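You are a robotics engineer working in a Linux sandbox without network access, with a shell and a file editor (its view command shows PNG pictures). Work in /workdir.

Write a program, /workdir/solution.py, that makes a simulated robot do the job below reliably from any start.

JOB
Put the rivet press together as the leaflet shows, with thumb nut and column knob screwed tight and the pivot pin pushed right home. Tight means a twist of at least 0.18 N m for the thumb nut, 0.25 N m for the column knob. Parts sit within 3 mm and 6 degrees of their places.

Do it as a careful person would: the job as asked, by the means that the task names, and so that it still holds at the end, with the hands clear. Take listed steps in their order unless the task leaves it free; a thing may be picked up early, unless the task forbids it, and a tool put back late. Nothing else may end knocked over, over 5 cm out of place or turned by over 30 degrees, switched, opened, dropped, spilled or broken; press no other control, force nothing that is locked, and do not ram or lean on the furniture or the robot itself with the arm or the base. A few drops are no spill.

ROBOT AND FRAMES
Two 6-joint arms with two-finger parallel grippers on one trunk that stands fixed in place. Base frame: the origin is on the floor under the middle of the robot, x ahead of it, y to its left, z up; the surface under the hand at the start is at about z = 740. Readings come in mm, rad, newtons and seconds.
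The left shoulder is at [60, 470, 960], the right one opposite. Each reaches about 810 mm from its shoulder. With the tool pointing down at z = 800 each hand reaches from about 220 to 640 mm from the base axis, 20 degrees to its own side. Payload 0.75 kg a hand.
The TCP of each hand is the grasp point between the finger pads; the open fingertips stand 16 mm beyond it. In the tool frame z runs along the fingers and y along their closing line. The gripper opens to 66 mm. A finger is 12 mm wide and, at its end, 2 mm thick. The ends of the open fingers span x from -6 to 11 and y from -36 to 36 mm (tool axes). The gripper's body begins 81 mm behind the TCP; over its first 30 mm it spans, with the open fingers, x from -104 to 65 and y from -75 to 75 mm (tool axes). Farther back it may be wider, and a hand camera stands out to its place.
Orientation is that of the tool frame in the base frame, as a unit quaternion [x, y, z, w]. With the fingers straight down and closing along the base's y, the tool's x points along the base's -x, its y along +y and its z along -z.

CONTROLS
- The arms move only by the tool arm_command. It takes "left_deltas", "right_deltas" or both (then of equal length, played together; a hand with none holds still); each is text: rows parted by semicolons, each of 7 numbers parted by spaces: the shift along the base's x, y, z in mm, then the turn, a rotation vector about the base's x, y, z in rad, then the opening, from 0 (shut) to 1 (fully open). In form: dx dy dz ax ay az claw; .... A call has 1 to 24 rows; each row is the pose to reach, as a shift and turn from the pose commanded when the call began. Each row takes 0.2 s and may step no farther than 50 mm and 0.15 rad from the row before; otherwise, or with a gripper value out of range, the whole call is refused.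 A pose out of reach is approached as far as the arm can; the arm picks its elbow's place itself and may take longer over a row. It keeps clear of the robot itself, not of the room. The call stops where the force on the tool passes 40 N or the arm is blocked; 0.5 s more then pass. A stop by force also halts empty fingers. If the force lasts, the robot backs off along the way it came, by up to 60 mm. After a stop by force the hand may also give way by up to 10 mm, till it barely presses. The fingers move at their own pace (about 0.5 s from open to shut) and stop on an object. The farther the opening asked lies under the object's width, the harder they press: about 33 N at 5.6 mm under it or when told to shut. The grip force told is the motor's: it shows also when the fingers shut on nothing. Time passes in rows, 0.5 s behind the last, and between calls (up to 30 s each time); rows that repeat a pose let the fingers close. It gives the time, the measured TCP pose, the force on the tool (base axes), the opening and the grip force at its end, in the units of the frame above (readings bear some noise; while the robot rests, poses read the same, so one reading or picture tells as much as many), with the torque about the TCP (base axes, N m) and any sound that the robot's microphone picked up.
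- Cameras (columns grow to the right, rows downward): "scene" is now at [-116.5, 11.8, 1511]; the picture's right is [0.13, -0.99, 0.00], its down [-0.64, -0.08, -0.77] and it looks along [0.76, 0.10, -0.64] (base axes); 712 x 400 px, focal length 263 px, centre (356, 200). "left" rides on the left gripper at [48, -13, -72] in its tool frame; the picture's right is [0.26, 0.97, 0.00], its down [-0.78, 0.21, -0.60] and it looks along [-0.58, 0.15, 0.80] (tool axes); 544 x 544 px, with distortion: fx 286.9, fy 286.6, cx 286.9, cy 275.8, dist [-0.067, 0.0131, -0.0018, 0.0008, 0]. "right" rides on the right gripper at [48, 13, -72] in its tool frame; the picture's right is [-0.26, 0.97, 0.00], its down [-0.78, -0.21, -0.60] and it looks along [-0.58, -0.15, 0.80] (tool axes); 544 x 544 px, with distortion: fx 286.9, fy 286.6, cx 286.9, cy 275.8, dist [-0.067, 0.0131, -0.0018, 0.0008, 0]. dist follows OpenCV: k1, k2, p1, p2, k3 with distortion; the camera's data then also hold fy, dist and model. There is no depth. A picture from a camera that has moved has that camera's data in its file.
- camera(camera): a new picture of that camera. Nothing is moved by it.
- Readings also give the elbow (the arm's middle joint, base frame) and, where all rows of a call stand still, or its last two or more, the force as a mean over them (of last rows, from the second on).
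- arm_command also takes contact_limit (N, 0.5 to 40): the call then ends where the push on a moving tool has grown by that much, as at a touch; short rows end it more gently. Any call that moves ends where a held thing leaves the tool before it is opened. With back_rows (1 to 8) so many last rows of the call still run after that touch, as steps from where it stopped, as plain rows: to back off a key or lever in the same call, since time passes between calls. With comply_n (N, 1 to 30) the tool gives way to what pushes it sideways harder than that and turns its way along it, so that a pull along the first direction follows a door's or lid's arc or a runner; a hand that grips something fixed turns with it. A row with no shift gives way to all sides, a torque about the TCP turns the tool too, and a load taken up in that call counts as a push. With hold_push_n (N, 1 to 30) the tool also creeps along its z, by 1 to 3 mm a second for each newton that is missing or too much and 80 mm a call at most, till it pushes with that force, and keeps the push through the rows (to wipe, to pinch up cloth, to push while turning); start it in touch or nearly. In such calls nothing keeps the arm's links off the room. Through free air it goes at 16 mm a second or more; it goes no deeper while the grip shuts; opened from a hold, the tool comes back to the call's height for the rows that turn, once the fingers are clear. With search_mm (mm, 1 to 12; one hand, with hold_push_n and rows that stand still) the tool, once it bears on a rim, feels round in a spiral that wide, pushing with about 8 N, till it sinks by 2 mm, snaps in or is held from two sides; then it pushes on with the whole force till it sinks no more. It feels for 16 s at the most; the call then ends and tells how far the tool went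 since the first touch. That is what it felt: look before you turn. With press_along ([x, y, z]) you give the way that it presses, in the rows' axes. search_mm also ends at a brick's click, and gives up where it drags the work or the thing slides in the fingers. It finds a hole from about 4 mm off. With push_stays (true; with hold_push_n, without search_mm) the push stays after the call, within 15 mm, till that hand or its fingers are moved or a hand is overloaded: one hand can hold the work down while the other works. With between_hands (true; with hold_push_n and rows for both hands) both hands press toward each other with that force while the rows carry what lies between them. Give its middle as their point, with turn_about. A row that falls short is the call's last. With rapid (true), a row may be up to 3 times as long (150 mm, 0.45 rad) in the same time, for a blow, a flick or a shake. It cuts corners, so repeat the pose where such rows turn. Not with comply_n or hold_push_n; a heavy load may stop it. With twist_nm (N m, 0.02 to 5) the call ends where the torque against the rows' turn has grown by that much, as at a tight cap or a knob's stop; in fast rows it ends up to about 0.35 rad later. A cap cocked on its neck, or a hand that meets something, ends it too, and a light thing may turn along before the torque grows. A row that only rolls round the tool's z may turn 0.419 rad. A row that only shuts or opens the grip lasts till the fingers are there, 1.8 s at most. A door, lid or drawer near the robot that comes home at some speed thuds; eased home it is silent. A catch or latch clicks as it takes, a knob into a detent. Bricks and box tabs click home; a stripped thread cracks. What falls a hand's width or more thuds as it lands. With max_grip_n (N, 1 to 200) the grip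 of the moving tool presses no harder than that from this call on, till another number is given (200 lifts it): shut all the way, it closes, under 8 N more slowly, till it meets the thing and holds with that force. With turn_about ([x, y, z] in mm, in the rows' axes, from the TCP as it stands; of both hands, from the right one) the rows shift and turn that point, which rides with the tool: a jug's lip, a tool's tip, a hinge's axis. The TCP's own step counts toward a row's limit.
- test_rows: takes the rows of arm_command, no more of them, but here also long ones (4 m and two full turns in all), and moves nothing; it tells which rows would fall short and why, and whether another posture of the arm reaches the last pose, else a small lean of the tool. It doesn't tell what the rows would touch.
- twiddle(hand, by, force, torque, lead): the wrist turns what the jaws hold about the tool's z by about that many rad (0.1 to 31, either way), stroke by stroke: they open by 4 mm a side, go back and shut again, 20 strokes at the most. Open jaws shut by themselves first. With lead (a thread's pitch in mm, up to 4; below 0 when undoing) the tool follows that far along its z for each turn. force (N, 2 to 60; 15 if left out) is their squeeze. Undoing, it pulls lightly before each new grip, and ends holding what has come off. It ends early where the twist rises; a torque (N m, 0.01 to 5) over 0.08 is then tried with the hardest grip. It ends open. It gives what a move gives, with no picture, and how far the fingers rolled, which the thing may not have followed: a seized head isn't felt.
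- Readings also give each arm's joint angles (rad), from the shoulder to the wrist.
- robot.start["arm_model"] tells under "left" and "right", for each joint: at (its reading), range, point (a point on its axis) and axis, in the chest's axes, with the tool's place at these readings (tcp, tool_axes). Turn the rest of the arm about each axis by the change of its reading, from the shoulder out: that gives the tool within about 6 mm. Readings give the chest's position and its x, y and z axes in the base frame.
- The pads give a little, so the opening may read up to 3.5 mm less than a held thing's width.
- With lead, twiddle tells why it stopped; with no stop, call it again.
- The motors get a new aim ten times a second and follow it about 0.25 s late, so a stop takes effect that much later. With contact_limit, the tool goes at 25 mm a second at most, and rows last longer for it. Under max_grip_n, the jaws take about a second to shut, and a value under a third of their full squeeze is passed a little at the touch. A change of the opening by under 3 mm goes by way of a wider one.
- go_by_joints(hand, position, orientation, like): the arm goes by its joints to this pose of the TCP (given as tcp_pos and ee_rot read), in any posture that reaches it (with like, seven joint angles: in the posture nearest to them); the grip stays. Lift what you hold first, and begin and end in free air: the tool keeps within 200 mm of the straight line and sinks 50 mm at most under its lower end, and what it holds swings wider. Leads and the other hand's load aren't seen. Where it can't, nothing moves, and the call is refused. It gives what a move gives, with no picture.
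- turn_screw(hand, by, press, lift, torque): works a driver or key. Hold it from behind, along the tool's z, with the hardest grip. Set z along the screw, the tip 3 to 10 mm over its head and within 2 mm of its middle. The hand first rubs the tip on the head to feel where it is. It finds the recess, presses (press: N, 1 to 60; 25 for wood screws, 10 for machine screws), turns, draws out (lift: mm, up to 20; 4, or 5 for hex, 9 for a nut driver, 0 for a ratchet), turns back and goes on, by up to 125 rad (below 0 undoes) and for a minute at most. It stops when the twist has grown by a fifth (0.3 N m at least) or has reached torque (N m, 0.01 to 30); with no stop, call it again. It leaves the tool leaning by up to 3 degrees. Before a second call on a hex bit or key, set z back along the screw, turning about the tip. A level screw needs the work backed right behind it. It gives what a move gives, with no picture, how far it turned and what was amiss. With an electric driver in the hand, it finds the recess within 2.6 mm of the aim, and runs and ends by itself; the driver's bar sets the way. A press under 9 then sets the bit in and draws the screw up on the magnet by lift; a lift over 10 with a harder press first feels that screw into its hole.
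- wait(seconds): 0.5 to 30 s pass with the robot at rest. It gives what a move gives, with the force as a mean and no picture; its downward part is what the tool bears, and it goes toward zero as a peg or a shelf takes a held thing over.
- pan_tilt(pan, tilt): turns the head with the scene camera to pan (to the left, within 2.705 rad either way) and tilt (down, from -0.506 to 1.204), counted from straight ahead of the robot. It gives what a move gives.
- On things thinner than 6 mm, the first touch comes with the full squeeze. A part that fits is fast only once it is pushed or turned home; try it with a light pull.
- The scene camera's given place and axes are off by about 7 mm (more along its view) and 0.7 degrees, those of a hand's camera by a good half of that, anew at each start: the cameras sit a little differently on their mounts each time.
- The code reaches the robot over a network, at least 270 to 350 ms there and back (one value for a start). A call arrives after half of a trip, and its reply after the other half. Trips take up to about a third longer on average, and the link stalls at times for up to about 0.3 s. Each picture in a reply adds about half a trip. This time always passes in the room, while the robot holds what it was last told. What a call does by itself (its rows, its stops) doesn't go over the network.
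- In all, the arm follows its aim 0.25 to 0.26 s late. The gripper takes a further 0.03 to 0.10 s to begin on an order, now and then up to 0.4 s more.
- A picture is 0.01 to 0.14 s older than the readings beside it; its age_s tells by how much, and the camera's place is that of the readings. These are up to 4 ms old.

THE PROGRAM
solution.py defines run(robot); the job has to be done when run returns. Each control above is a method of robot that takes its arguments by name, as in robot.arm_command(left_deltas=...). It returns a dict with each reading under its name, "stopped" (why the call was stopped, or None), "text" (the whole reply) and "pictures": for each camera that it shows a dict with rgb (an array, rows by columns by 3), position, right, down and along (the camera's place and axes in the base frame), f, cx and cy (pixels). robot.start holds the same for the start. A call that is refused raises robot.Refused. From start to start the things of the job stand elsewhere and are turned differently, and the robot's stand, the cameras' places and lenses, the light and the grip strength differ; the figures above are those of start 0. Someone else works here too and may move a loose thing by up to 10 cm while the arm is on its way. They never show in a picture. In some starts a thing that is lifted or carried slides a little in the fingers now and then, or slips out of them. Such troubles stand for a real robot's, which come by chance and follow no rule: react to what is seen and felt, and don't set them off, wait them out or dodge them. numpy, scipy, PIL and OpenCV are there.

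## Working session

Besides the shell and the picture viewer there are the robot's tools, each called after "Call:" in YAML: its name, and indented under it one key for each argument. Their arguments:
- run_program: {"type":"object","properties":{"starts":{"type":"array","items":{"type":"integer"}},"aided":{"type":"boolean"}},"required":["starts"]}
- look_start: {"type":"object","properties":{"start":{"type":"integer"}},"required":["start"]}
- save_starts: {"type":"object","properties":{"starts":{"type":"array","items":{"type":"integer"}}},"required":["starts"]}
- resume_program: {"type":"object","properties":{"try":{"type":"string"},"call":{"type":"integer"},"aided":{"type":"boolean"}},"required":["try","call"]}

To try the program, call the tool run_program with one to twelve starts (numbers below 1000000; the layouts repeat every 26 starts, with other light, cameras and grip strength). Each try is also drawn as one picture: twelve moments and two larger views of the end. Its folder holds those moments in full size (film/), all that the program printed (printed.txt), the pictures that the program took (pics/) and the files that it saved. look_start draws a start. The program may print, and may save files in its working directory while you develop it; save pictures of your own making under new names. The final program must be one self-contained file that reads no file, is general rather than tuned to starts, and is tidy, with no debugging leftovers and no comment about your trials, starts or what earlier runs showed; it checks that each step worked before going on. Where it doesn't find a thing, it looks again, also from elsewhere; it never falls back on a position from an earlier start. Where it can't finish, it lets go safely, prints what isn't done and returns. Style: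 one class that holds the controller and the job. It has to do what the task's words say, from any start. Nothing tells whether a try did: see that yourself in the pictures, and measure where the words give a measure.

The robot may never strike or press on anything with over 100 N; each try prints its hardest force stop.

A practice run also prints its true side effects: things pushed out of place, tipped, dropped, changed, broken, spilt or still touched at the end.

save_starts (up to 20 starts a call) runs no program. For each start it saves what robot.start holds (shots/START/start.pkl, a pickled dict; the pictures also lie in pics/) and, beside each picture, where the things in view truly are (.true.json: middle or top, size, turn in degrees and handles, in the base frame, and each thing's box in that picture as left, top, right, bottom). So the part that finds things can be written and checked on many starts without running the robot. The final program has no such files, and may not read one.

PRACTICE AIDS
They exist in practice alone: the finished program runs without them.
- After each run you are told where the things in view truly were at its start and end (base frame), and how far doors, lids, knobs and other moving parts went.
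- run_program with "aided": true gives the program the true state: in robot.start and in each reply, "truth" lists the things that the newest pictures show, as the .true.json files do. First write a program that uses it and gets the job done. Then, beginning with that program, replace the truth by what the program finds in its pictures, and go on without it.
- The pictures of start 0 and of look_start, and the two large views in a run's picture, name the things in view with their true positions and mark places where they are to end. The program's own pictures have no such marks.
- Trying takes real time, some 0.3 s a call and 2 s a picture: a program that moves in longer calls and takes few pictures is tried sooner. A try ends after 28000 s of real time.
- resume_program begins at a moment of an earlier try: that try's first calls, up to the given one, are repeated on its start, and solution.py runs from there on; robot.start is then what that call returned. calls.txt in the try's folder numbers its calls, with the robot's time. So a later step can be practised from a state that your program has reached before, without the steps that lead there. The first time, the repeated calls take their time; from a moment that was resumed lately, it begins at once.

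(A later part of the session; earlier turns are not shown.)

```bash
cd /workdir; cat src/a_geom.py src/b_see.py
```

```text
"""Assembles the rivet press with two soft arms, guided by the hand cameras.

Lengths are in mm and angles in rad. A pose is a 4 x 4 matrix in the base frame.
"""
import heapq
from contextlib import suppress
from itertools import islice
from types import SimpleNamespace as Record

import cv2
import numpy as np
from scipy.spatial import ConvexHull
from scipy.spatial.distance import cdist
from scipy.spatial.transform import Rotation

EX, EY, EZ = np.eye(3)
DEG = np.pi / 180


# ---------------------------------------------------------------- poses

def turn(vector):
    vector = np.asarray(vector, float)
    if vector.ndim == 1:
        return cv2.Rodrigues(vector)[0]
    return Rotation.from_rotvec(vector.reshape(-1, 3)).as_matrix().reshape(vector.shape + (3,))


def turn_vector(matrix):
    return Rotation.from_matrix(matrix).as_rotvec()


def pose(position=(0, 0, 0), axes=np.eye(3)):
    """One pose, or a stack of them if position or axes are stacked."""
    position, axes = np.asarray(position, float), np.asarray(axes, float)
    T = np.zeros(np.broadcast_shapes(position.shape[:-1], axes.shape[:-2]) + (4, 4))
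    T[..., :3, :3], T[..., :3, 3], T[..., 3, 3] = axes, position, 1
    return T


def spun(axis, angles):
    """Poses turned about an axis through the origin."""
    return pose(axes=turn(np.multiply.outer(angles, axis)))


def inverse(T):
    axes = np.swapaxes(T[..., :3, :3], -1, -2)
    return pose(-(axes @ T[..., :3, 3:])[..., 0], axes)


def apply(T, points):
    points = np.asarray(points, float)
    origin = T[..., None, :3, 3] if points.ndim > 1 else T[..., :3, 3]
    return points @ np.swapaxes(T[..., :3, :3], -1, -2) + origin


def shifted(T, shift):
    return pose(T[..., :3, 3] + shift, T[..., :3, :3])


def nudged(T, step):
    """T shifted by step[:3] and turned about its own origin by step[3:], both in base axes."""
    return pose(T[:3, 3] + step[..., :3], turn(step[..., 3:]) @ T[:3, :3])


def difference(A, B):
    """The step that nudges B onto A."""
    return np.r_[A[:3, 3] - B[:3, 3], turn_vector(A[:3, :3] @ B[:3, :3].T)]


def between(A, B, count):
    """Poses on the straight way from A to B, without A."""
    return nudged(A, np.outer(np.arange(1, count + 1) / count, difference(B, A)))


def lever_arm(offset):
    """Maps the nudge of a body to that of a frame which is fixed to it at the offset."""
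    A = np.eye(6)
    A[:3, 3:] = cross(np.eye(3), offset).T
    return A


def unit(v):
    v = np.asarray(v, float)
    return v / np.maximum(np.linalg.norm(v, axis=-1, keepdims=True), 1e-12)


def norm(v):
    return float(np.linalg.norm(v))


def cross(a, b):
    return a[..., [1, 2, 0]] * b[..., [2, 0, 1]] - a[..., [2, 0, 1]] * b[..., [1, 2, 0]]


def angle_between(a, b):
    return float(np.arccos(np.clip(unit(a) @ unit(b), -1, 1)))


def aligning(a, b):
    """The least rotation that takes direction a to direction b."""
    axis = cross(unit(a), unit(b))
    if norm(axis) < 1e-9:
        axis = cross(unit(a), EX if abs(unit(a)[0]) < 0.9 else EY)
    return turn(unit(axis) * angle_between(a, b))


# ---------------------------------------------------------------- shapes

def box(xs, ys, zs, paint=None, bevel=0.0):
    """A block between the given bounds; without paint it is a hole."""
    low, high = np.array([xs, ys, zs], float).T
    return Record(round=False, T=pose((low + high) / 2), half=(high - low) / 2, paint=paint, bevel=bevel)


def rod(start, end, diameter, paint=None, bevel=0.0):
    """A cylinder between two points; without paint it is a bore."""
    start, end = np.array(start, float), np.array(end, float)
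    half = np.array([diameter, diameter, norm(end - start)]) / 2
    return Record(round=True, T=pose((start + end) / 2, aligning(EZ, end - start)), half=half, paint=paint,
                  bevel=bevel)


def post(x, y, zs, diameter, paint=None, bevel=0.0):
    return rod((x, y, zs[0]), (x, y, zs[1]), diameter, paint, bevel)


def moved(piece, T):
    piece.T = T @ piece.T
    return piece


def piece_distance(piece, points):
    """Signed distance of points from one piece."""
    d = np.abs((points - piece.T[:3, 3]) @ piece.T[:3, :3])
    if piece.round:
        d = np.stack([np.hypot(d[:, 0], d[:, 1]) - piece.half[0], d[:, 2] - piece.half[2]], 1)
    else:
        d = d - piece.half
    return np.sqrt((np.maximum(d, 0) ** 2).sum(1)) + np.minimum(d.max(1), 0)


def filled(pieces, points):
    solid = np.any([piece_distance(p, points) < 0 for p in pieces if p.paint], 0)
    for p in pieces:
        if not p.paint:
            solid &= piece_distance(p, points) > 0
    return solid


def piece_edges(piece, step):
    """Rows of (point, normal of one face, normal of the other) along the edges of a piece."""
    rows = []
    if piece.round:
        a = np.linspace(0, 2 * np.pi, max(14, int(2 * np.pi * piece.half[0] / step)), endpoint=False)
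        out = np.stack([np.cos(a), np.sin(a), 0 * a], 1)
        for up in (EZ, -EZ):
            rows.append(np.stack([(out + up) * piece.half, out, up + 0 * out], 1))
    else:
        for k in range(3):
            n = max(2, int(2 * piece.half[k] / step))
            along = np.outer((np.arange(n) + 0.5) / n * 2 - 1, np.eye(3)[k])
            for one in np.outer((1, -1), np.eye(3)[k - 1]):
                for other in np.outer((1, -1), np.eye(3)[k - 2]):
                    rows.append(np.stack([(along + one + other) * piece.half, one + 0 * along,
                                          other + 0 * along], 1))
    rows = np.vstack(rows) @ piece.T[:3, :3].T
    rows[:, 0] += piece.T[:3, 3]
    return rows


def piece_skin(piece, step=8.0):
    """Points spread over the surface of a piece."""
    x, y, z = (np.linspace(-1, 1, int(2 * h / step) + 2) for h in piece.half)
    if piece.round:
        a = np.linspace(0, 2 * np.pi, 12, endpoint=False)
        points = np.array([(np.cos(t), np.sin(t), h) for t in a for h in z])
    else:
        points = np.stack(np.meshgrid(x, y, z), -1).reshape(-1, 3)
        points = points[np.abs(points).max(1) == 1]
    return apply(piece.T, points * piece.half)


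def shape(step, *pieces):
    """A body made of pieces, with points every step mm along its true edges."""
    rows = [piece_edges(p, min(step, 0.5 * p.half.max())) for p in pieces]
    owner = np.concatenate([np.full(len(r), i) for i, r in enumerate(rows)])
    point, one, other = np.vstack(rows).transpose(1, 0, 2)
    around = sum(filled(pieces, point + 0.2 * (a * one + b * other)).astype(int) for a in (1, -1) for b in (1, -1))
    keep = around % 2 == 1
    bevel = np.array([p.bevel for p in pieces])[owner] * (around == 1)
    low, high = point.min(0), point.max(0)
    return Record(pieces=pieces, step=step, point=point[keep], one=one[keep], other=other[keep],
                  bevel=bevel[keep], owner=owner[keep], convex=around[keep] == 1, bounds=box(*zip(low, high)),
                  middle=(low + high) / 2, radius=norm(high - low) / 2,
                  skin=np.vstack([piece_skin(p) for p in pieces if p.paint]))


def body_distance(body, T, points, within):
    """Distance of points from the body at T; beyond `within` it is only a lower bound."""
    local = (points - T[:3, 3]) @ T[:3, :3]
    distance = piece_distance(body.bounds, local)
    near = distance < within
    if near.any():
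        distance[near] = np.min([piece_distance(p, local[near]) for p in body.pieces if p.paint], 0)
    return distance


def solid(corners):
    """A convex solid: its corners and the planes of its faces."""
    hull = ConvexHull(corners)
    return Record(corners=hull.points[hull.vertices], faces=hull.points[hull.simplices],
                  planes=np.unique(hull.equations.round(4), axis=0))


def solid_distance(body, points):
    return (points @ body.planes[:, :3].T + body.planes[:, 3]).max(1)


def behind_solid(body, eye, points, margin):
    """Which points a convex solid, grown by the margin, hides from the eye."""
    start = body.planes[:, :3] @ eye + body.planes[:, 3] - margin
    rate = (points - eye) @ body.planes[:, :3].T
    crossing = -start / np.where(np.abs(rate) < 1e-9, 1e-9, rate)
    enter = np.where(rate < 0, crossing, 0).max(1)
    return enter < np.where(rate < 0, 1, crossing).min(1).clip(max=1)


def ray_span(piece, eye, rays):
    """Where rays from eye enter and leave a piece, in units of their length."""
    o = (eye - piece.T[:3, 3]) @ piece.T[:3, :3]
    d = rays @ piece.T[:3, :3]
    d = np.where(np.abs(d) < 1e-9, 1e-9, d)
    a, b = (-piece.half - o) / d, (piece.half - o) / d
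    near, far = np.minimum(a, b), np.maximum(a, b)
    if not piece.round:
        return near.max(1), far.min(1)
    flat = d[:, 0] ** 2 + d[:, 1] ** 2
    mid = -(d[:, :2] @ o[:2]) / flat
    square = mid ** 2 - (o[:2] @ o[:2] - piece.half[0] ** 2) / flat
    root = np.where(square > 0, np.sqrt(np.abs(square)), -1.0)
    return np.maximum(near[:, 2], mid - root), np.minimum(far[:, 2], mid + root)


def first_hit(body, eye, rays):
    """How far along each ray the body is met (inf if not), and which piece is met."""
    holes = [ray_span(p, eye, rays) for p in body.pieces if not p.paint]
    depth, owner = np.full(len(rays), np.inf), np.full(len(rays), -1)
    for i, p in enumerate(body.pieces):
        if p.paint:
            near, far = ray_span(p, eye, rays)
            for a, b in holes:
                near = np.where((a <= near + 1e-4) & (b > near), b, near)
            hit = (near < far - 1e-4) & (near > 0) & (near < depth)
            depth[hit], owner[hit] = near[hit], i
    return depth, owner


def outline(body, eye):
    """Edge points of a body that an eye in its frame sees: points, tangents, outward normals, pieces, rim flags."""
    view = unit(eye - body.point)
    a, b = (view * body.one).sum(1), (view * body.other).sum(1)
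    rim = (a * b < 0) & body.convex
    out = unit(np.where(rim[:, None], np.abs(b)[:, None] * body.one + np.abs(a)[:, None] * body.other,
                        body.one + body.other))
    keep = ~body.convex | (np.maximum(a, b) > 0)
    points = body.point + body.bevel[:, None] * (out - body.one - body.other)
    rows = [(body.point[keep], points[keep], cross(body.one, body.other)[keep], out[keep], body.owner[keep],
             rim[keep])]
    for i, p in enumerate(body.pieces):
        o = (eye - p.T[:3, 3]) @ p.T[:3, :3]
        if p.round and p.paint and np.hypot(o[0], o[1]) > p.half[0]:
            n = max(3, int(2 * p.half[2] / min(body.step, 2.5)))
            along = np.outer(((np.arange(n) + 0.5) / n * 2 - 1) * (p.half[2] - p.bevel), EZ)
            for side in (1, -1):
                a = np.arctan2(o[1], o[0]) + side * np.arccos(p.half[0] / np.hypot(o[0], o[1]))
                out = np.array([np.cos(a), np.sin(a), 0])
                points = apply(p.T, along + p.half[0] * out)
                rows.append((points, points, np.tile(p.T[:3, 2], (n, 1)), np.tile(p.T[:3, :3] @ out, (n, 1)),
                             np.full(n, i), np.ones(n, bool)))
    sharp, *columns = [np.concatenate(c) for c in zip(*rows)]
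    rays = sharp - eye
    seen = first_hit(body, eye, rays)[0] > 1 - 2.0 / np.linalg.norm(rays, axis=1)
    return [c[seen] for c in columns]
from a_geom import *


# ---------------------------------------------------------------- pictures

def develop(picture):
    """Undistorts a picture and prepares its colours and edges for measuring."""
    K = np.array([[picture["f"], 0, picture["cx"]], [0, picture.get("fy", picture["f"]), picture["cy"]], [0, 0, 1.0]])
    rgb = np.ascontiguousarray(picture["rgb"])
    if "dist" in picture:
        maps = cv2.initUndistortRectifyMap(K, np.array(picture["dist"], float), None, K, rgb.shape[1::-1],
                                           cv2.CV_32FC1)
        rgb = cv2.remap(rgb, *maps, cv2.INTER_CUBIC, borderMode=cv2.BORDER_REPLICATE)
    smooth = cv2.GaussianBlur(rgb.astype(np.float32), (0, 0), 0.7)
    light = cv2.GaussianBlur(smooth.mean(2), (0, 0), 5.0)[..., None] + 40
    gx, gy = (cv2.Scharr(smooth, -1, *order, scale=1 / 32) / np.sqrt(light * 140) * 140 for order in ((1, 0), (0, 1)))
    tensor = np.dstack([(gx * gx).sum(2), (gx * gy).sum(2), (gy * gy).sum(2)])
    U, _, V = np.linalg.svd(np.stack([picture["right"], picture["down"], picture["along"]], 1))
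    told = pose(picture["position"], U @ V)
    return Record(rgb=rgb, smooth=smooth, tensor=tensor, f=np.diag(K)[:2].copy(), centre=K[:2, 2].copy(), told=told,
                  T=told, clear=np.ones(rgb.shape[:2], bool), maps={}, screens=[])


def project(view, points):
    local = (points - view.T[:3, 3]) @ view.T[:3, :3]
    return local[..., :2] / np.maximum(local[..., 2:], 1) * view.f + view.centre, local[..., 2]


def rays_of(view, pixels):
    flat = (np.asarray(pixels, float) - view.centre) / view.f
    return np.concatenate([flat, np.ones_like(flat[..., :1])], -1) @ view.T[:3, :3].T


def in_sight(view, pixels, depth):
    height, width = view.clear.shape
    u, v = np.rint(pixels[..., 0]).astype(int), np.rint(pixels[..., 1]).astype(int)
    inside = (u > 2) & (u < width - 3) & (v > 2) & (v < height - 3) & (depth > 20)
    return inside & view.clear[np.clip(v, 0, height - 1), np.clip(u, 0, width - 1)]


def sample(image, pixels):
    return cv2.remap(image, pixels.astype(np.float32), None, cv2.INTER_LINEAR, borderMode=cv2.BORDER_REPLICATE)


def crosswise(tensor, nx, ny):
    """Strength of the edges whose normal is (nx, ny)."""
    across = tensor[..., 0] * nx * nx + 2 * tensor[..., 1] * nx * ny + tensor[..., 2] * ny * ny
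    along = tensor[..., 0] + tensor[..., 2] - across
    return np.sqrt(np.maximum(across - 2 * along, 0))


def trace(view, points, tangents):
    """Pixels of edge points, the edge normals there, and how far each moves along that normal per mm."""
    pixels, depth = project(view, points)
    step = project(view, points + 0.1 * tangents)[0] - pixels
    normal = unit(np.stack([step[:, 1], -step[:, 0]], 1))
    scaled = normal * view.f
    slope = np.c_[scaled, -((pixels - view.centre) * normal).sum(1)] / np.maximum(depth, 1)[:, None]
    return pixels, depth, normal, slope @ view.T[:3, :3].T


def edge_offsets(view, pixels, normal, spread):
    """How far along its normal the picture's edge lies from each pixel, and how much that can be trusted."""
    reach = np.ceil(2.5 * spread + 1)
    s = np.arange(-reach, reach + 0.1, 0.5 if spread < 2 else 1.0)
    side = np.stack([normal[:, 1], -normal[:, 0]], 1)[:, None]
    line = pixels[:, None] + s[None, :, None] * normal[:, None]
    tensor = (sample(view.tensor, line + side) + sample(view.tensor, line) + sample(view.tensor, line - side)) / 3
    g = crosswise(tensor, normal[:, :1], normal[:, 1:])
    before, here, after = g[:, :-2], g[:, 1:-1], g[:, 2:]
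    peak = (here >= before) & (here > after)
    where = s[1:-1] + (s[1] - s[0]) * 0.5 * (after - before) / np.maximum(2 * here - before - after, 1e-6) * peak
    weight = peak * here ** 2 / (here ** 2 + 36) * np.exp(-0.5 * (where / spread) ** 2)
    total = weight.sum(1)
    return (weight * where).sum(1) / np.maximum(total, 1e-9), np.minimum(total, 1)


def edge_maps(view, blur):
    """For each of 12 edge directions, how near an edge of that direction each pixel is (0 to 1)."""
    if blur not in view.maps:
        maps = []
        size = 2 * int(blur) + 1
        for a in np.arange(12) * np.pi / 12:
            g = crosswise(view.tensor, np.float32(np.cos(a)), np.float32(np.sin(a))) ** 2
            g = g / (g + 36) * view.clear
            if size > 1:
                g = cv2.dilate(g, cv2.getStructuringElement(cv2.MORPH_ELLIPSE, (size, size)))
            maps.append((255 * cv2.GaussianBlur(g, (0, 0), 0.5 + 0.5 * blur)).astype(np.uint8))
        view.maps[blur] = np.array(maps)
    return view.maps[blur]


def direction_bins(normal):
    return np.rint(np.arctan2(normal[:, 1], normal[:, 0]) / np.pi * 12).astype(int) % 12


def hidden_by(body, T, eye, points, slack=1.5):
    """Which points the body at T hides from the eye."""
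    rays = points - eye
    length = np.linalg.norm(rays, axis=1)
    to_body = apply(T, body.middle) - eye
    along = rays @ to_body / length
    near = (to_body @ to_body - along ** 2 < body.radius ** 2) & (along - body.radius < length)
    hidden = np.zeros(len(points), bool)
    if near.any():
        depth = first_hit(body, apply(inverse(T), eye), rays[near] @ T[:3, :3])[0]
        hidden[near] = depth < 1 - slack / length[near]
    return hidden


def in_the_open(eye, points, others, screens):
    """Which points no (body, pose) of others and no (solid, pose) of screens hides from the eye."""
    free = np.ones(len(points), bool)
    for body, T in others:
        if free.any():
            free[free] = ~hidden_by(body, T, eye, points[free])
    for screen, T in screens:
        if free.any():
            back = inverse(T)
            free[free] = ~behind_solid(screen, apply(back, eye), apply(back, points[free]), 1.5)
    return free


def visible_edges(view, body, T, others=()):
    """The body's edge points (in its own frame) that the view shows, given other (body, pose) pairs."""
    eye = view.T[:3, 3]
    points, tangents, out, owner, rim = outline(body, apply(inverse(T), eye))
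    world = apply(T, points)
    keep = in_sight(view, *project(view, world))
    keep[keep] = in_the_open(eye, world[keep], others, view.screens)
    return Record(points=points[keep], tangents=tangents[keep], out=out[keep], owner=owner[keep], rim=rim[keep],
                  weight=np.where(rim[keep], 1.0, 0.6), share=keep.mean() if len(keep) else 0.0)


def edge_scores(view, edges, poses, blur):
    """How well edge points match the picture if their body stands at each of several like poses."""
    pick = np.linspace(0, len(edges.points) - 1, min(len(edges.points), 120)).astype(int)
    T = poses[0]
    bins = direction_bins(trace(view, apply(T, edges.points[pick]), edges.tangents[pick] @ T[:3, :3].T)[2])
    pixels = np.rint(project(view, apply(poses, edges.points[pick]))[0]).astype(int)
    height, width = view.clear.shape
    values = edge_maps(view, blur)[bins, pixels[..., 1].clip(0, height - 1), pixels[..., 0].clip(0, width - 1)]
    return values @ edges.weight[pick] / 255


def pixel_doubt(view, edges, T, cov):
    """How many pixels the edges may lie off, if the body's pose has this covariance."""
    points = apply(T, edges.points)
    slope = trace(view, points, edges.tangents @ T[:3, :3].T)[3]
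    J = np.c_[slope, cross(points - T[:3, 3], slope)]
    return float(np.sqrt(((J @ cov) * J).sum(1).mean()))


def hunt(sights, T, cov, doubt):
    """The nudge of T, drawn from cov, that lays the edges of (view, edges) pairs best on the pictures."""
    random = np.random.default_rng(0)
    root = np.linalg.cholesky(cov + 1e-12 * np.eye(6))
    best, scale = np.zeros((1, 6)), 1.3
    while doubt * scale > 1:
        draws = np.vstack([best, best[random.integers(len(best), size=1500)] + scale * random.normal(size=(1500, 6))])
        blur = min((1, 2, 4, 8), key=lambda b: abs(b - doubt * scale / 4))
        poses = nudged(T, draws @ root.T)
        score = sum(edge_scores(view, edges, poses, blur) for view, edges in sights)
        score /= sum(min(len(edges.points), 120) for _, edges in sights)
        best = draws[np.argsort(0.002 * (draws ** 2).sum(1) - score)[:25]]
        scale *= 0.4
    return root @ best[0]


def fit_pose(views, body, start, cov, others=()):
    """The pose of a body, near start by cov, that fits the edges in the views; None if they hardly show it."""
    def sights_at(T):
        sights = [(view, visible_edges(view, body, T, others)) for view in views]
        return [(view, edges) for view, edges in sights if len(edges.points) > 10]

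    T, sights = start, sights_at(start)
    if not sights:
        return None
    doubt = max(pixel_doubt(view, edges, T, cov) for view, edges in sights)
    if doubt > 1.2:
        T = nudged(T, hunt(sights, T, cov, doubt))
    prior = np.linalg.inv(cov)
    for spread in (3, 2, 2, 1.4, 1.4, 1, 1)[0 if doubt > 8 else 1:]:
        A, b = prior.copy(), prior @ difference(start, T)
        found = expected = 0.0
        sights = sights_at(T)
        for view, edges in sights:
            points = apply(T, edges.points)
            pixels, depth, normal, slope = trace(view, points, edges.tangents @ T[:3, :3].T)
            offset, trust = edge_offsets(view, pixels, normal, spread)
            J = np.c_[slope, cross(points - T[:3, 3], slope)]
            blur = (0.6 * spread) ** 2 + (0.25 * view.f[0] / depth) ** 2
            weight = trust * edges.weight / blur * min(0.7, 50 / len(points))
            A += J.T @ (J * weight[:, None])
            b += J.T @ (weight * offset)
            found += trust @ edges.weight
            expected += edges.weight.sum()
        if not sights:
            return None
        T = nudged(T, np.linalg.solve(A, b))
    step = difference(T, start)
    return Record(T=T, step=step, cov=np.linalg.inv(A), match=found / expected, amount=expected, doubt=doubt,
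                  surprise=float(np.sqrt(step @ prior @ step)), share=max(edges.share for _, edges in sights))
```

```bash
cd /workdir; cat src/c_arm.py src/d_parts.py
```

```text
from b_see import *


# ---------------------------------------------------------------- arms

SHOULDER = np.array([60.0, 470.0, 960.0])
UPPER_ARM, FOREARM, TOOL_LENGTH = np.array([60.0, 0.0, 300.0]), 300.0, 199.7
FLANGE = np.array([[0, 0, 1], [0, 1, 0], [-1, 0, 0.0]])
# The joints are the waist, shoulder, elbow, forearm roll, wrist pitch and wrist roll, kept off their stops.
JOINTS_LOW = np.array([-2.0, -1.2, 0.44, -2.2, 0.3, -2.9])
JOINTS_HIGH = np.array([2.0, 1.15, 2.7, 2.2, 2.05, 2.9])
JOINT_STIFFNESS = np.array([150.0, 300.0, 300.0, 150.0, 170.0, 100.0])  # N m / rad
JOINT_FRICTION = np.array([3.0, 19.0, 9.0, 3.0, 4.5, 4.0]) / 1000  # how far a joint trails its aim
JOINT_SAG = np.array([0.0, -18.0, -6.0, 0.0, -3.0, 0.0]) / 1000  # how far its aim has to lead it against its weight
SHOULDER_TORQUE, GRAVITY = 11.7, 9.81
DOWN = np.diag([-1.0, 1.0, -1.0])


def links(shoulder, q):
    """The tool's pose at these joint angles, and a point and the direction of each joint's axis."""
    waist = turn(EZ * q[0])
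    elbow = shoulder + waist @ turn(EY * q[1]) @ UPPER_ARM
    forearm = waist @ turn(EY * (q[1] + q[2] - np.pi / 2))
    wrist = elbow + FOREARM * forearm[:, 0]
    pitched = forearm @ turn(EX * q[3]) @ turn(EY * q[4])
    return Record(tool=pose(wrist + TOOL_LENGTH * pitched[:, 0], pitched @ turn(EX * q[5]) @ FLANGE),
                  points=np.array([shoulder, shoulder, elbow, wrist, wrist, wrist]),
                  axes=np.array([EZ, waist[:, 1], waist[:, 1], forearm[:, 0], pitched[:, 1], pitched[:, 0]]))


def joint_angles(shoulder, T):
    """Joint angles for one tool pose or a stack; out of reach the elbow comes out stretched."""
    x, y, z = np.moveaxis(T[..., :3, 3] - TOOL_LENGTH * T[..., :3, 2] - shoulder, -1, 0)
    upper, crank = norm(UPPER_ARM), np.arctan2(UPPER_ARM[0], UPPER_ARM[2])
    waist = np.arctan2(y, x)
    bend = np.arccos(np.clip((x * x + y * y + z * z - upper ** 2 - FOREARM ** 2) / (2 * upper * FOREARM), -1, 1))
    lean = np.arctan2(np.hypot(x, y), z) - np.arctan2(FOREARM * np.sin(bend), upper + FOREARM * np.cos(bend))
    M = (spun(EY, np.pi / 2 - lean - bend) @ spun(EZ, -waist) @ T)[..., :3, :3] @ FLANGE.T
    return np.stack([waist, lean - crank, bend + crank, np.arctan2(M[..., 1, 0], -M[..., 2, 0]),
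                     np.arccos(np.clip(M[..., 0, 0], -1, 1)), np.arctan2(M[..., 0, 1], M[..., 0, 2])], -1)


def strain(q):
    """How awkward a posture is: 0 at ease, growing toward the limits, inf beyond them."""
    margin = np.minimum(q - JOINTS_LOW, JOINTS_HIGH - q)
    cost = (np.maximum(1 - margin / 0.35, 0) ** 2).sum(-1) + 0.15 * q[..., 3] ** 2 + 0.03 * q[..., 5] ** 2
    return np.where(margin.min(-1) > 0, cost, np.inf)


def shoulder_reserve(q, mass):
    """How much more torque (N m) the shoulder has than it needs to raise the arm with a load, for a stack too."""
    lean, slope = q[..., 1], q[..., 1] + q[..., 2] - np.pi / 2
    elbow = UPPER_ARM[2] * np.sin(lean) + UPPER_ARM[0] * np.cos(lean)
    wrist = elbow + FOREARM * np.cos(slope)
    tool = wrist + TOOL_LENGTH * (np.cos(slope) * np.cos(q[..., 4]) - np.sin(slope) * np.sin(q[..., 4]) * np.cos(q[..., 3]))
    return SHOULDER_TORQUE - (0.75 * elbow + 0.6 * wrist + (0.6 + mass) * tool) * GRAVITY / 1000


def leverage(arm, point):
    """How a point of the tool moves and turns with each joint (6 x 6)."""
    return np.c_[cross(arm.axes, point - arm.points), arm.axes].T


# ---------------------------------------------------------------- hands

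FULL_GAP = 66.0
PAD = np.array([2.7, 0.0, 12.0])  # where the fingers pinch, in the tool frame
LEFT_CAMERA = pose((48.2, -12.75, -71.9), turn(turn_vector([[0.2557, -0.776, -0.5768], [0.9668, 0.2052, 0.1528],
                                                            [0, -0.5966, 0.8025]])))
RIGHT_CAMERA = np.diag([1, -1, 1, 1.0]) @ LEFT_CAMERA @ np.diag([-1, 1, 1, 1.0])
# A finger's straight edges and its solids, with the jaws shut; the other finger is its mirror image.
FINGER_LINES = np.array([[(7.5, 0.0, 16.8), (-2.1, 0.0, 16.5)], [(-2.2, 0.0, 15.8), (-26.1, 6.6, -50.6)],
                         [(7.6, 1.8, 17.8), (17.6, 23.1, -31.8)], [(1.6, 1.9, -0.8), (-17.4, 7.0, -54.0)]])
FINGER = [solid(corners) for corners in (
    [(7.6, 0, 16.5), (-2.2, 0, 16.5), (7.6, 1.6, 16.5), (-2.2, 1.6, 16.5), (-27.5, 7, -50), (-25.5, 7, -57),
     (17.5, 6, -36), (16.5, 25, -32), (17.5, 8, -58)],
    [(17.5, 6, -36), (16.5, 25, -32), (26.5, 6, -47), (28.5, 7, -53), (24.5, 7, -59), (24.5, 28, -45),
     (26.5, 28, -52), (22.5, 28, -58)],
    [(19.5, 7, -56), (-19.5, 7, -56), (19.5, 7, -80), (-19.5, 7, -80), (19.5, 28, -56), (19.5, 28, -80)])]
# The rail, the camera, the housing on the back of the hand and the wrist.
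PALM = [solid([(x, y, z) for x in xs for y in ys for z in zs]) for xs, ys, zs in (
    ((-23, 23), (-76, 76), (-100, -70)), ((23, 65), (-26, 26), (-105, -69)), ((-105, -23), (-25, 25), (-140, -84)),
    ((-40, 40), (-42, 42), (-225, -100)))]


def skin_of(solids):
    """Points on the solids of a hand, closest together toward the fingertips."""
    weights = np.array([(i, j, 32 - i - j) for i in range(33) for j in range(33 - i)]) / 32
    points = np.vstack([s.corners for s in solids] + [weights @ face for s in solids for face in s.faces])
    cell = np.select([points[:, 2] > -4, points[:, 2] > -40, points[:, 2] > -68], [3.0, 6.0, 10.0], 15.0)
    first = np.unique(np.c_[np.floor(points / cell[:, None]), cell], axis=0, return_index=True)[1]
    return points[first]


FINGER_SKIN, PALM_SKIN = skin_of(FINGER), skin_of(PALM)


def finger_frames(gap):
    return [pose(EY * side * gap / 2, np.diag([1, side, 1])) for side in (1, -1)]


def hand_skin(gap):
    """Points on the hand (tool frame), and the extra berth that each needs for its distance from the pads."""
    points = np.vstack([apply(T, FINGER_SKIN) for T in finger_frames(gap)] + [PALM_SKIN])
    return points, 0.05 * np.maximum(PAD[2] - 10 - points[:, 2], 0)


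def hand_solids(tool, gap):
    return [(s, tool @ T) for T in finger_frames(gap) for s in FINGER] + [(s, tool) for s in PALM]


def mask_fingers(view, tool, gap):
    covered = np.zeros(view.clear.shape, np.uint8)
    for part, T in hand_solids(tool, gap)[:2 * len(FINGER)]:
        pixels = np.clip(project(view, apply(T, part.corners))[0], -3000, 3000)
        cv2.fillConvexPoly(covered, cv2.convexHull(np.rint(pixels).astype(np.int32)), 1)
    view.clear = cv2.dilate(covered, np.ones((9, 9), np.uint8)) == 0


def camera_mount(view, nominal, gap):
    """Where a camera really sits on its hand, from the edges of the fingers in its picture."""
    along = np.linspace(0.06, 0.94, 30)[:, None]
    lines = [apply(T, a + (b - a) * along[::4 if norm(b - a) < 20 else 1])
             for a, b in FINGER_LINES for T in finger_frames(gap)]
    points = np.vstack(lines)
    tangents = np.vstack([np.tile(unit(line[-1] - line[0]), (len(line), 1)) for line in lines])
    prior = np.diag([1 / 2.5 ** 2] * 3 + [1 / 0.005 ** 2] * 3)
    view.T = nominal
    for spread in np.repeat([12, 8, 5, 3, 2, 1, 1, 0.7], 2):
        pixels, depth, normal, slope = trace(view, points, tangents)
        offset, trust = edge_offsets(view, pixels, normal, spread)
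        weight = 0.3 * trust * in_sight(view, pixels, depth) / spread ** 2
        J = -np.c_[slope, cross(points - view.T[:3, 3], slope)]
        view.T = nudged(view.T, np.linalg.solve(prior + J.T @ (J * weight[:, None]),
                                                prior @ difference(nominal, view.T) + J.T @ (weight * offset)))
    return view.T
from c_arm import *


# ---------------------------------------------------------------- the press

TABLE = 740.0
BOARD = 8.8
PLATFORM = shape(200, box((-200, 190), (-650, 650), (TABLE, 840), "black"))

BODIES = {
    "foot": shape(5, box((-60, 60), (-90, 90), (2, 24), "teal", 2), box((-11, 11), (44, 66), (24, 116), "steel", 1),
                  post(0, 55, (116, 130), 7.8, "steel", 1), post(0, -50, (24, 40), 32, "teal", 0.3),
                  post(0, -50, (24, 40), 12.4), post(-42, -5, (24, 35), 6, "steel", 1),
                  post(42, -5, (24, 40), 5.8, "steel", 1)),
    "die board": shape(8, box((-125, 125), (-100, 100), (0, BOARD), "board", 0.5),
                       box((35, 65), (-80, -50), (BOARD, 20), "wood"),
                       box((-80, -40), (-69, -56), (BOARD, 17), "wood"),
                       post(50, 0, (BOARD, 17), 5, "wood"), post(50, 60, (BOARD, 17), 7, "wood")),
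    "ram board": shape(8, box((-125, 125), (-100, 100), (0, BOARD), "board", 0.5),
                       box((-28, 8), (42, 78), (BOARD, 39), "wood"), post(-10, 0, (BOARD, 17), 14, "wood", 1),
                       box((62.5, 67.5), (59, 82.5), (BOARD, 16.5), "wood"),
                       box((82.5, 87.5), (59, 82.5), (BOARD, 16.5), "wood"),
                       box((68, 82), (18, 32), (BOARD, 17), "wood"), box((2, 14), (-69, -61), (BOARD, 16.5), "wood"),
                       box((-37, -31), (-74, -56), (BOARD, 26), "wood"),
                       box((-15, -9), (-74, -56), (BOARD, 26), "wood")),
    "leaflet": shape(12, moved(box((0, 3), (-210, 210), (0, 303), "paper"), spun(EY, 30 * DEG))),
    "die": shape(2, post(0, 0, (0, 14), 11.6, "brass", 0.5), post(0, 0, (14, 28), 22, "brass", 0.7)),
    "guide": shape(3, box((-53, 53), (-8, 14), (0, 8), "orange"), box((-22, 22), (-14, -8), (0, 32), "orange", 0.5),
                   post(-42, 3, (0, 8), 7), post(42, 3, (0, 8), 7)),
    "thumb nut": shape(2, post(0, 0, (0, 24), 14, "steel"), post(0, 0, (24, 36), 26.5, "steel")),
    "spacer": shape(3, box((-18, 18), (-18, 18), (0, 64), "steel"), box((-11.4, 11.4), (-11.4, 11.4), (0, 64))),
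    "head": shape(4, box((-18, 18), (-73, 73), (0, 32), "teal"), box((-11.4, 11.4), (41.1, 63.9), (0, 32)),
                  box((-16, -7.8), (-31.7, 1.1), (32, 87.3), "teal"), box((7.8, 16), (-31.7, 1.1), (32, 87.3), "teal"),
                  box((-7.8, 7.8), (-31.7, 1.1), (32, 68.3), "teal"), box((-7.8, 7.8), (-28.2, -2.4), (63, 68.3)),
                  post(0, -52.5, (32, 35), 30.7, "teal"), post(0, -52.5, (32, 35), 24.7),
                  post(0, -52.5, (0, 32), 14.6), rod((-16, -15.3, 75.3), (16, -15.3, 75.3), 9)),
    "knob": shape(2.5, post(0, 0, (0, 14), 29.6, "black"), post(0, 0, (14, 30), 37.3, "black")),
    "spring": shape(2, post(0, 0, (0.5, 26), 21, "steel", 1), post(0, 0, (0.5, 26), 17)),
    "ram": shape(2.5, post(0, 0, (0, 9), 10.5, "brass"), post(0, 0, (9, 78), 13.8, "steel", 0.5),
                 post(0, 0, (78, 90), 24.5, "black", 1)),
    "lever": shape(3, box((-6.9, 6.9), (59, 83), (0, 24), "black"), box((-6.8, 6.8), (14.4, 59), (8.2, 24), "black"),
                   rod((0, 15.4, 20), (0, -25.5, 40), 9.4, "steel"), rod((0, -25, 40), (0, -77.5, 67), 17.8, "red"),
                   rod((-6.9, 71, 12), (6.9, 71, 12), 9)),
    "pin": shape(2, post(0, 0, (0, 38), 7.8, "steel", 1), post(0, 0, (38, 54), 17.4, "brass")),
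}

# Turns that leave a part as it is.
UNIQUE = pose()[None]
ROUND = spun(EZ, np.arange(24) * np.pi / 12)


def reversible(turns, height):
    return np.vstack([turns, turns @ pose(height * EZ, turn(EX * np.pi))])


def leaning(*degrees):
    """The upward direction, in its own frame, of a round part whose axis leans that much."""
    return [turn(EY * angle * DEG) @ EZ for angle in degrees]


def part(on, seat, depth, pinches, twins, rests, lead=(0, 0, 0), way=EZ, pitch=None, twist=None, mass=0.08, push=3.0):
    """A part's seat on another, how far out along `way` its point `lead` meets the rim, its pinches and its rests.

    A pinch is (point, closing axis, width, cost); a rest is the part's own direction that points up.
    """
    return Record(on=on, seat=seat, depth=depth, pinches=pinches, twins=twins, rests=rests, lead=lead, way=way,
                  pitch=pitch, twist=twist, mass=mass, push=push)


# The parts in the order of the leaflet.
PARTS = {
    "die": part("foot", pose((0, -50, 26)), 14, [((0, 0, 22.5), EX, 22, 0), ((0, 0, 5), EX, 11.6, 1)], ROUND,
                leaning(0, 90, 180)),
    "guide": part("foot", pose((0, -8, 24)), 16,
                  [((0, -11, 22), EY, 6, 0.8), ((0, -11, 22), EX, 44, 0), ((0, -11, 7), EX, 44, 1.5)],
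                  UNIQUE, [EZ, EY, -EY], lead=(42, 3, 0)),
    "thumb nut": part("foot", pose((42, -5, 32)), 8, [((0, 0, 30), EX, 26.5, 0), ((0, 0, 12), EX, 14, 1)], ROUND,
                      leaning(0, 75, 90, 180), pitch=1.0, twist=0.18),
    "spacer": part("foot", pose((0, 55, 24)), 92, [((0, 0, 48), EX, 36, 0), ((0, 0, 34), EX, 36, 0.2)],
                   reversible(ROUND[::6], 64), [EZ, EX], mass=0.15),
    "head": part("foot", pose((0, 2.5, 88)), 28, [((0, -7, 52), EX, 32, 0), ((0, -15.3, 48), EY, 32.8, 1)],
                 UNIQUE, [EZ, EX, -EX], lead=(0, 52.5, 0), mass=0.46),
    "knob": part("foot", pose((0, 55, 120)), 10, [((0, 0, 22), EX, 37.3, 0)], ROUND, leaning(0, 75, 90, 180),
                 pitch=1.25, twist=0.25),
    "spring": part("head", pose((0, -52.5, 32)), 3, [((0, 0, 17), EX, 21, 0)], reversible(ROUND, 26.5),
                   leaning(0, 90)),
    "ram": part("head", pose((0, -52.5, -19)), 77, [((0, 0, 85), EX, 24.5, 0), ((0, 0, 62), EX, 13.8, 0.5)],
                ROUND, leaning(0, 86, 180)),
    "lever": part("head", pose((0, -86.3, 63.3)), 24, [((0, 30, 18), EX, 13.6, 0)], UNIQUE, [EZ, EX, -EX],
                  lead=(0, 71, 0)),
    "pin": part("head", pose((-22, -15.3, 75.3), turn(EY * np.pi / 2)), 38, [((0, 0, 47), EX, 17.4, 0)],
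                ROUND, leaning(90, 83, 180), way=EX, push=7.0),
}
SPARE = 14.0  # how much wider than a part the fingers are opened around it
RUN_UP = 40.0  # how far the hand stands back before it takes a part


def resting(body, up, yaws=0.0):
    """Poses of a body that rests on z = 0 with its middle over the origin and `up` pointing up."""
    T = pose(axes=aligning(up, EZ))
    return spun(EZ, yaws) @ shifted(T, -np.r_[apply(T, body.middle)[:2], apply(T, body.point)[:, 2].min()])


def grips_of(body, pinches):
    """The tool poses, in a body's frame, in which the hand can come, pinch it and touch it nowhere else."""
    rows = []
    for point, axis, width, cost in pinches:
        shut, wide = hand_skin(width)[0], hand_skin(width + SPARE)[0]
        swept = np.vstack([wide - back * EZ for back in np.linspace(0, RUN_UP, 6)])
        for side in (1, -1):
            first = np.array([cross(side * axis, -EZ), side * axis, -EZ]).T
            for pitch in np.arange(-180, 180, 10) * DEG:
                T = pose(point, first @ turn(EY * pitch)) @ pose(-PAD)
                if (body_distance(body, pose(), apply(T, shut), 3).min() > -0.6
                        and body_distance(body, pose(), apply(T, swept), 5).min() > 3):
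                    rows.append((T, width, cost, abs(pitch) < 1e-6))
    return Record(**dict(zip(("T", "width", "cost", "axial"), map(np.array, zip(*rows)))))
```

```bash
cd /workdir; cat src/e_find.py src/f_state.py
```

```text
from d_parts import *


# ---------------------------------------------------------------- finding things

# Each paint's lightness, redness, blueness and amount of detail, set against the table's: means and spreads.
PAINTS = {
    "table": [(0, 0, 0, 0), (0.14, 0.03, 0.04, 0.4)], "board": [(-0.06, -0.2, 0.28, 0.1), (0.14, 0.03, 0.03, 0.5)],
    "wood": [(-0.15, 0, -0.04, 1.6), (0.37, 0.07, 0.1, 0.6)], "paper": [(0.1, -0.08, 0.12, 1.2), (0.45, 0.12, 0.05, 0.9)],
    "teal": [(-0.45, -0.6, 0.23, 0.8), (0.35, 0.16, 0.05, 0.7)], "red": [(-0.4, 0.7, 0.21, 1.2), (0.25, 0.2, 0.06, 0.6)],
    "orange": [(-0.2, 0.32, -0.33, 1.4), (0.3, 0.08, 0.18, 0.7)], "brass": [(-0.1, 0, -0.35, 1.9), (0.38, 0.09, 0.17, 0.4)],
    "black": [(-0.65, -0.18, 0.26, 1.3), (0.4, 0.06, 0.06, 0.8)], "steel": [(0, -0.12, 0.17, 1.5), (0.4, 0.08, 0.1, 0.8)]}
# The space over the table in which things are sought, as a grid of cells.
CELL, CORNER, CELLS = 4.0, np.array([190.0, -620.0, TABLE + 2]), (170, 310, 34)


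def paint_numbers(body):
    return np.array([list(PAINTS).index(piece.paint or "table") for piece in body.pieces])


def tints(view):
    """Lightness, redness, blueness and amount of detail of a picture at half its size, as logarithms."""
    red, green, blue = np.log(view.smooth[::2, ::2] + 8).transpose(2, 0, 1)
    detail = cv2.GaussianBlur(np.sqrt(view.tensor[..., 0] + view.tensor[..., 2]), (0, 0), 2.0)[::2, ::2]
    return np.dstack([(red + green + blue) / 3, red - green, blue - green, np.log(detail + 2)])


def backdrop(view, standing):
    """The paint and the point that each pixel of the half-size picture would show, were nothing else there."""
    height, width = view.clear.shape
    eye, rays = view.T[:3, 3], rays_of(view, np.mgrid[:height:2, :width:2][::-1].transpose(1, 2, 0))
    depth, paint = (TABLE - eye[2]) / np.minimum(rays[..., 2], -0.01), np.zeros(rays.shape[:2], int)
    for body, T in standing:
        near = np.nonzero(np.linalg.norm(cross(unit(rays), apply(T, body.middle) - eye), axis=2) < body.radius)
        hit, owner = first_hit(body, apply(inverse(T), eye), rays[near] @ T[:3, :3])
        front = tuple(index[hit < depth[near]] for index in near)
        paint[front], depth[front] = paint_numbers(body)[owner[hit < depth[near]]], hit[hit < depth[near]]
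    return paint, eye + rays * depth[..., None]


def table_tint(views):
    """The commonest tint in the middle of the table."""
    samples = []
    for view in views:
        x, y, _ = backdrop(view, [])[1].transpose(2, 0, 1)
        samples.append(tints(view)[view.clear[::2, ::2] & (x > 220) & (x < 690) & (np.abs(y) < 450)][::7])
    samples = np.vstack(samples)
    return np.median(samples[np.abs(samples - np.median(samples, 0))[:, 1:3].max(1) < 0.08], 0)


def paint_volume(views, standing):
    """For each paint and cell, how far (-1 to 1) the pictures speak for that paint, not for the known backdrop."""
    total = np.zeros((CELLS[2], CELLS[0], CELLS[1], len(PAINTS)), np.float32)
    for view in views:
        tint = tints(view) - view.hand.table_tint.astype(np.float32)
        misfit = np.dstack([(((tint - mean) / spread) ** 2).sum(2) / 2 + np.log(spread).sum()
                            for mean, spread in np.float32(list(PAINTS.values()))]).clip(max=3)
        paint, points = backdrop(view, standing)
        evidence = np.tanh((np.take_along_axis(misfit, paint[..., None], 2) - misfit) / 4)
        evidence[..., 0] = 1
        nearness = np.minimum(380 / np.linalg.norm(points - view.T[:3, 3], axis=2), 1) ** 3
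        evidence *= (nearness * view.clear[::2, ::2])[..., None]
        K = np.array([[view.f[0], 0, view.centre[0]], [0, view.f[1], view.centre[1]], [0, 0, 2]]) @ view.T[:3, :3].T
        for level, layer in enumerate(total):
            corner = CORNER + level * CELL * EZ
            warp = K @ np.c_[CELL * EY, CELL * EX, corner - view.T[:3, 3]]
            layer += cv2.warpPerspective(evidence * (points[..., 2:] < corner[2] + 2), warp, CELLS[1::-1],
                                         flags=cv2.INTER_LINEAR | cv2.WARP_INVERSE_MAP)
    return np.ascontiguousarray((total / (total[..., :1] + 0.7)).transpose(3, 0, 1, 2))


def probes(body):
    """Points in and around a body, with the paint of the nearest piece and the weight of each."""
    around = 6 + 0.05 * body.radius
    points = body.middle + np.random.default_rng(0).uniform(-1, 1, (40000, 3)) * (body.bounds.half + 2 * around)
    distances = np.array([piece_distance(p, points) if p.paint else np.full(len(points), np.inf) for p in body.pieces])
    inside = np.flatnonzero(distances.min(0) < 0)[:70]
    outside = np.flatnonzero(np.abs(distances.min(0) - 1.5 * around) < around / 2)[:70]
    chosen = np.r_[inside, outside]
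    return Record(points=points[chosen], paint=paint_numbers(body)[distances.argmin(0)[chosen]],
                  weight=np.r_[np.full(len(inside), 1 / len(inside)), np.full(len(outside), -0.5 / len(outside))])


def paint_scores(volume, probe, T, lifts):
    """How well the paints fit a body turned and raised like T, for each lift (in cells) and each column of cells."""
    scores = np.zeros((lifts,) + CELLS[:2], np.float32)
    steps = np.rint((apply(T, probe.points) - 2 * EZ) / CELL).astype(int)
    for (x, y, z), paint, weight in zip(steps, probe.paint, probe.weight.astype(np.float32)):
        if 0 <= z <= CELLS[2] - lifts:
            source = volume[paint, z:z + lifts, max(x, 0):CELLS[0] + min(x, 0), max(y, 0):CELLS[1] + min(y, 0)]
            scores[:, max(-x, 0):CELLS[0] - max(x, 0), max(-y, 0):CELLS[1] - max(y, 0)] += weight * source
    return scores


def paint_score(volume, probe, T):
    cells = np.rint((apply(T, probe.points) - CORNER) / CELL).astype(int)
    inside = ((cells >= 0) & (cells < CELLS)).all(1)
    x, y, z = cells[inside].T
    return float(volume[probe.paint[inside], z, x, y] @ probe.weight[inside])


def likely_poses(volume, body, probe, rests, lifts, count):
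    """The unlike poses, out of the rests shifted over the table, that fit the paints best."""
    found = []
    for T in rests:
        scores = paint_scores(volume, probe, T, lifts)
        for _ in range(3):
            lift, x, y = np.unravel_index(scores.argmax(), scores.shape)
            found.append((scores[lift, x, y], shifted(T, CORNER - 2 * EZ + CELL * np.array([x, y, lift]))))
            scores[:, max(x - 7, 0):x + 8, max(y - 7, 0):y + 8] = -1
    kept = []
    for _, T in sorted(found, key=lambda pair: -pair[0]):
        gaps = np.array([np.linalg.norm(apply(T - other, probe.points), axis=1).mean() for other in kept])
        if (gaps > 6 + 0.25 * body.radius).all() and (gaps < 1.5 * body.radius).sum() < 4 and len(kept) < count:
            kept.append(T)
    return kept


def rests_of(name, tipped):
    """The ways in which a thing may lie on the table, at all turns; if `tipped`, also leaning on something."""
    body, yaws = BODIES[name], np.arange(24) * 15 * DEG
    if name not in PARTS:
        return resting(body, EZ, yaws if name != "leaflet" else np.arange(-3, 4) * 5 * DEG)
    ups = list(PARTS[name].rests)
    if tipped:
        ups += [aligning(EZ, up) @ turn(25 * DEG * axis) @ EZ for up in ups for axis in (EX, -EX, EY, -EY)]
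    return np.vstack([resting(body, up, yaws[:1] if len(PARTS[name].twins) > 20 and abs(up[2]) > 0.99 else yaws)
                      for up in ups])


def overlap(body, T, other, place):
    """The share of a body's surface that lies inside another body or right at it."""
    return (body_distance(other, place, apply(T, body.skin), 1) < -1).mean()


def telling_views(views, body, T, others, count):
    """The views that show most of a body."""
    def worth(view):
        points = apply(T, body.point[::len(body.point) // 30 + 1])
        pixels, depth = project(view, points)
        shown = in_sight(view, pixels, depth)
        shown[shown] = in_the_open(view.T[:3, 3], points[shown], others, view.screens)
        return shown.mean() ** 2 / max(norm(points.mean(0) - view.T[:3, 3]), 250)

    return sorted(views, key=worth, reverse=True)[:count]
from e_find import *


# ---------------------------------------------------------------- the job

# What a hand's readings may be off by: joint zeros, tool and shoulder places, stray (which changes as the arm
# moves) and the camera's mount.
HAND_DOUBT = np.r_[np.array([1.3, 0.8, 0.9, 4.5, 2.0, 2.5]) * DEG, [3.0, 2.0, 6.0], [2.0] * 3,
                   [0.7] * 3, [0.3 * DEG] * 3, [0.3] * 3, [0.15 * DEG] * 3]
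STRAY = np.arange(12, 18)
GRIP_DOUBT = np.array([0.8, 0.8, 0.8, 1.5 * DEG, 3 * DEG, 1.5 * DEG])  # how a part may shift about the pads
# How far off a thing may be where it is first seen: a loose part, a large thing, and that laid flat on the table.
FOUND_DOUBT = np.array([4, 4, 4, 7 * DEG, 7 * DEG, 8 * DEG])
LANDMARK_DOUBT = np.array([12, 12, 10, 3 * DEG, 3 * DEG, 7 * DEG])
FLAT_DOUBT = np.array([12, 12, 0.3, 0.003, 0.003, 4 * DEG])
LANDMARKS = ("foot", "die board", "ram board")
SCAN = 2 * np.pi * np.minimum(np.arange(24) / 22, 1)  # phases of one to and fro that ends at rest
STROKE = 2.7  # how far the wrist rolls either way when screwing


class Setback(Exception):
    """A step that did not work out."""


class RivetPressJob:
    """Drives both arms, keeps track of hands and parts with a Kalman filter, and does the assembly."""

    def __init__(self, robot):
        self.robot = robot
        self.hands = []
        for side, name, nominal in ((1, "left", LEFT_CAMERA), (-1, "right", RIGHT_CAMERA)):
            mount = camera_mount(develop(robot.start["pictures"][name]), nominal, robot.start[name + "_finger_gap"])
            self.hands.append(Record(
                name=name, side=side, shoulder=SHOULDER * (1, side, 1), mount=mount, error=np.zeros(24),
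                slots=24 * len(self.hands) + np.arange(24), read=None, aim=None, opening=FULL_GAP, load=None,
                sag=JOINT_SAG.copy(), friction=JOINT_FRICTION.copy(), going=np.zeros(6), give=np.zeros(6)))
        self.things = {name: Record(name=name, body=body, T=None, holder=None, slots=48 + 6 * i + np.arange(6))
                       for i, (name, body) in enumerate(BODIES.items())}
        self.grips = {name: grips_of(BODIES[name], part.pinches) for name, part in PARTS.items()}
        self.cov = np.diag(np.r_[HAND_DOUBT, HAND_DOUBT, np.ones(6 * len(BODIES))] ** 2)
        self.note(robot.start)

    # ------------------------------------------------------------ where hands and things are

    def other(self, hand):
        return self.hands[hand is self.hands[0]]

    def note(self, reply):
        """Takes in the readings of a reply."""
        for hand in self.hands:
            read = pose(reply[hand.name + "_tcp_pos"], Rotation.from_quat(reply[hand.name + "_ee_rot"]).as_matrix())
            if hand.read is not None:
                moved = difference(read, hand.read)
                kept = np.exp(-max(norm(moved[:3]) + 150 * norm(moved[3:]) - 0.6, 0) / 200)
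                stray = hand.slots[STRAY]
                hand.error[STRAY] *= kept
                self.cov[stray] *= kept
                self.cov[:, stray] *= kept
                self.cov[stray, stray] += (1 - kept ** 2) * HAND_DOUBT[STRAY] ** 2
            hand.read, hand.q = read, joint_angles(hand.shoulder, read)
            hand.gap = reply[hand.name + "_finger_gap"]
            hand.force = np.array(reply.get(hand.name + "_mean force", reply[hand.name + "_ft_force"]))
            hand.twist = -float(read[:3, 2] @ reply[hand.name + "_torque"])
        self.readings = reply
        return reply

    def tool(self, hand, q=None, error=None):
        """Where the tool truly is at the given joint readings (by default the present ones)."""
        q, error = hand.q if q is None else q, hand.error if error is None else error
        return nudged(links(hand.shoulder + error[9:12], q + error[:6]).tool @ pose(error[6:9]), error[STRAY])

    def camera(self, hand, error=None):
        error = hand.error if error is None else error
        return self.tool(hand, error=error) @ nudged(hand.mount, error[18:])

    def posture(self, hand, T):
        """The joint readings at which the tool truly is at T (one pose or a stack)."""
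        stray = hand.error[STRAY]
        T = pose(T[..., :3, 3] - stray[:3], turn(-stray[3:]) @ T[..., :3, :3]) @ pose(-hand.error[6:9])
        return joint_angles(hand.shoulder + hand.error[9:12], T) - hand.error[:6]

    def place(self, thing):
        """A thing's pose in the base frame; that of a held thing is kept in the tool frame."""
        return self.tool(thing.holder) @ thing.T if thing.holder else thing.T

    def believe(self, thing, T, cov, holder=None):
        """Starts afresh with a thing at the base frame pose T."""
        back = inverse(self.tool(holder)) if holder else np.eye(4)
        axes = np.kron(np.eye(2), back[:3, :3])
        thing.T, thing.holder = back @ T, holder
        self.cov[thing.slots] = self.cov[:, thing.slots] = 0
        self.cov[np.ix_(thing.slots, thing.slots)] = axes @ cov @ axes.T

    def standing(self, *without):
        """(body, pose) of each thing whose place is known."""
        return [(t.body, self.place(t)) for t in self.things.values()
                if t.T is not None and not any(t is w for w in without)]

    def sensitivity(self, hand, frame):
        """How frame(hand, error=...) is nudged by each entry of the filter's state."""
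        J, T = np.zeros((6, len(self.cov))), frame(hand)
        for slot, step in zip(hand.slots, 1e-4 * np.eye(24)):
            J[:, slot] = difference(frame(hand, error=hand.error + step), T) / 1e-4
        return J

    def correct(self, change):
        for hand in self.hands:
            hand.error += change[hand.slots]
        for thing in self.things.values():
            if thing.T is not None:
                thing.T = nudged(thing.T, change[thing.slots])

    def snap(self, hand):
        """A new picture from a hand's camera."""
        view = develop(self.robot.camera(camera=hand.name)["pictures"][hand.name])
        view.hand, view.T, view.readings, view.fits = hand, self.camera(hand), self.readings, {}
        mask_fingers(view, self.tool(hand), hand.gap)
        return view

    def measure(self, view, thing):
        """Corrects hands and things by what the picture shows of one thing; tells whether it was seen."""
        hand, mate = view.hand, self.other(view.hand)
        for last in (False, True):
            view.T, T = self.camera(hand), self.place(thing)
            view.screens = hand_solids(self.tool(mate), mate.gap)
            H = -lever_arm(T[:3, 3] - view.T[:3, 3]) @ self.sensitivity(hand, self.camera)
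            if thing.holder:
                tool = self.tool(thing.holder)
                H += lever_arm(T[:3, 3] - tool[:3, 3]) @ self.sensitivity(thing.holder, self.tool)
            H[:, thing.slots] = np.kron(np.eye(2), tool[:3, :3] if thing.holder else np.eye(3))
            doubt = H @ self.cov @ H.T
            fit = view.fits[thing.name] = fit_pose([view], thing.body, T, doubt, self.standing(thing))
            if fit is None or fit.surprise > 6 or min(fit.match - 0.2, fit.share) < (0.15 if fit.doubt < 6 else 0.3):
                return False
            gain = self.cov @ H.T @ np.linalg.inv(doubt)
            self.correct(gain @ fit.step)
            if last or norm(fit.step[:3]) < 8:
                self.cov -= gain @ (doubt - fit.cov) @ gain.T
                self.cov = (self.cov + self.cov.T) / 2
                view.T = self.camera(hand)
                return True

    def look(self, hand):
        return self.study(self.snap(hand))

    def study(self, view):
        """Measures every known thing in a picture, the largest first."""
        sizes, view.T = {}, self.camera(view.hand)
        for thing in self.things.values():
            if thing.T is not None and thing.name != "leaflet":
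                T = self.place(thing)
                distance = norm(apply(T, thing.body.middle) - view.T[:3, 3])
                share = in_sight(view, *project(view, apply(T, thing.body.point))).mean()
                if share > 0.15 and distance < 450:
                    sizes[thing.name] = share * thing.body.radius / distance
        view.seen = {name for name in sorted(sizes, key=sizes.get, reverse=True)
                     if self.measure(view, self.things[name])}
        view.maps = {}
        return view
```

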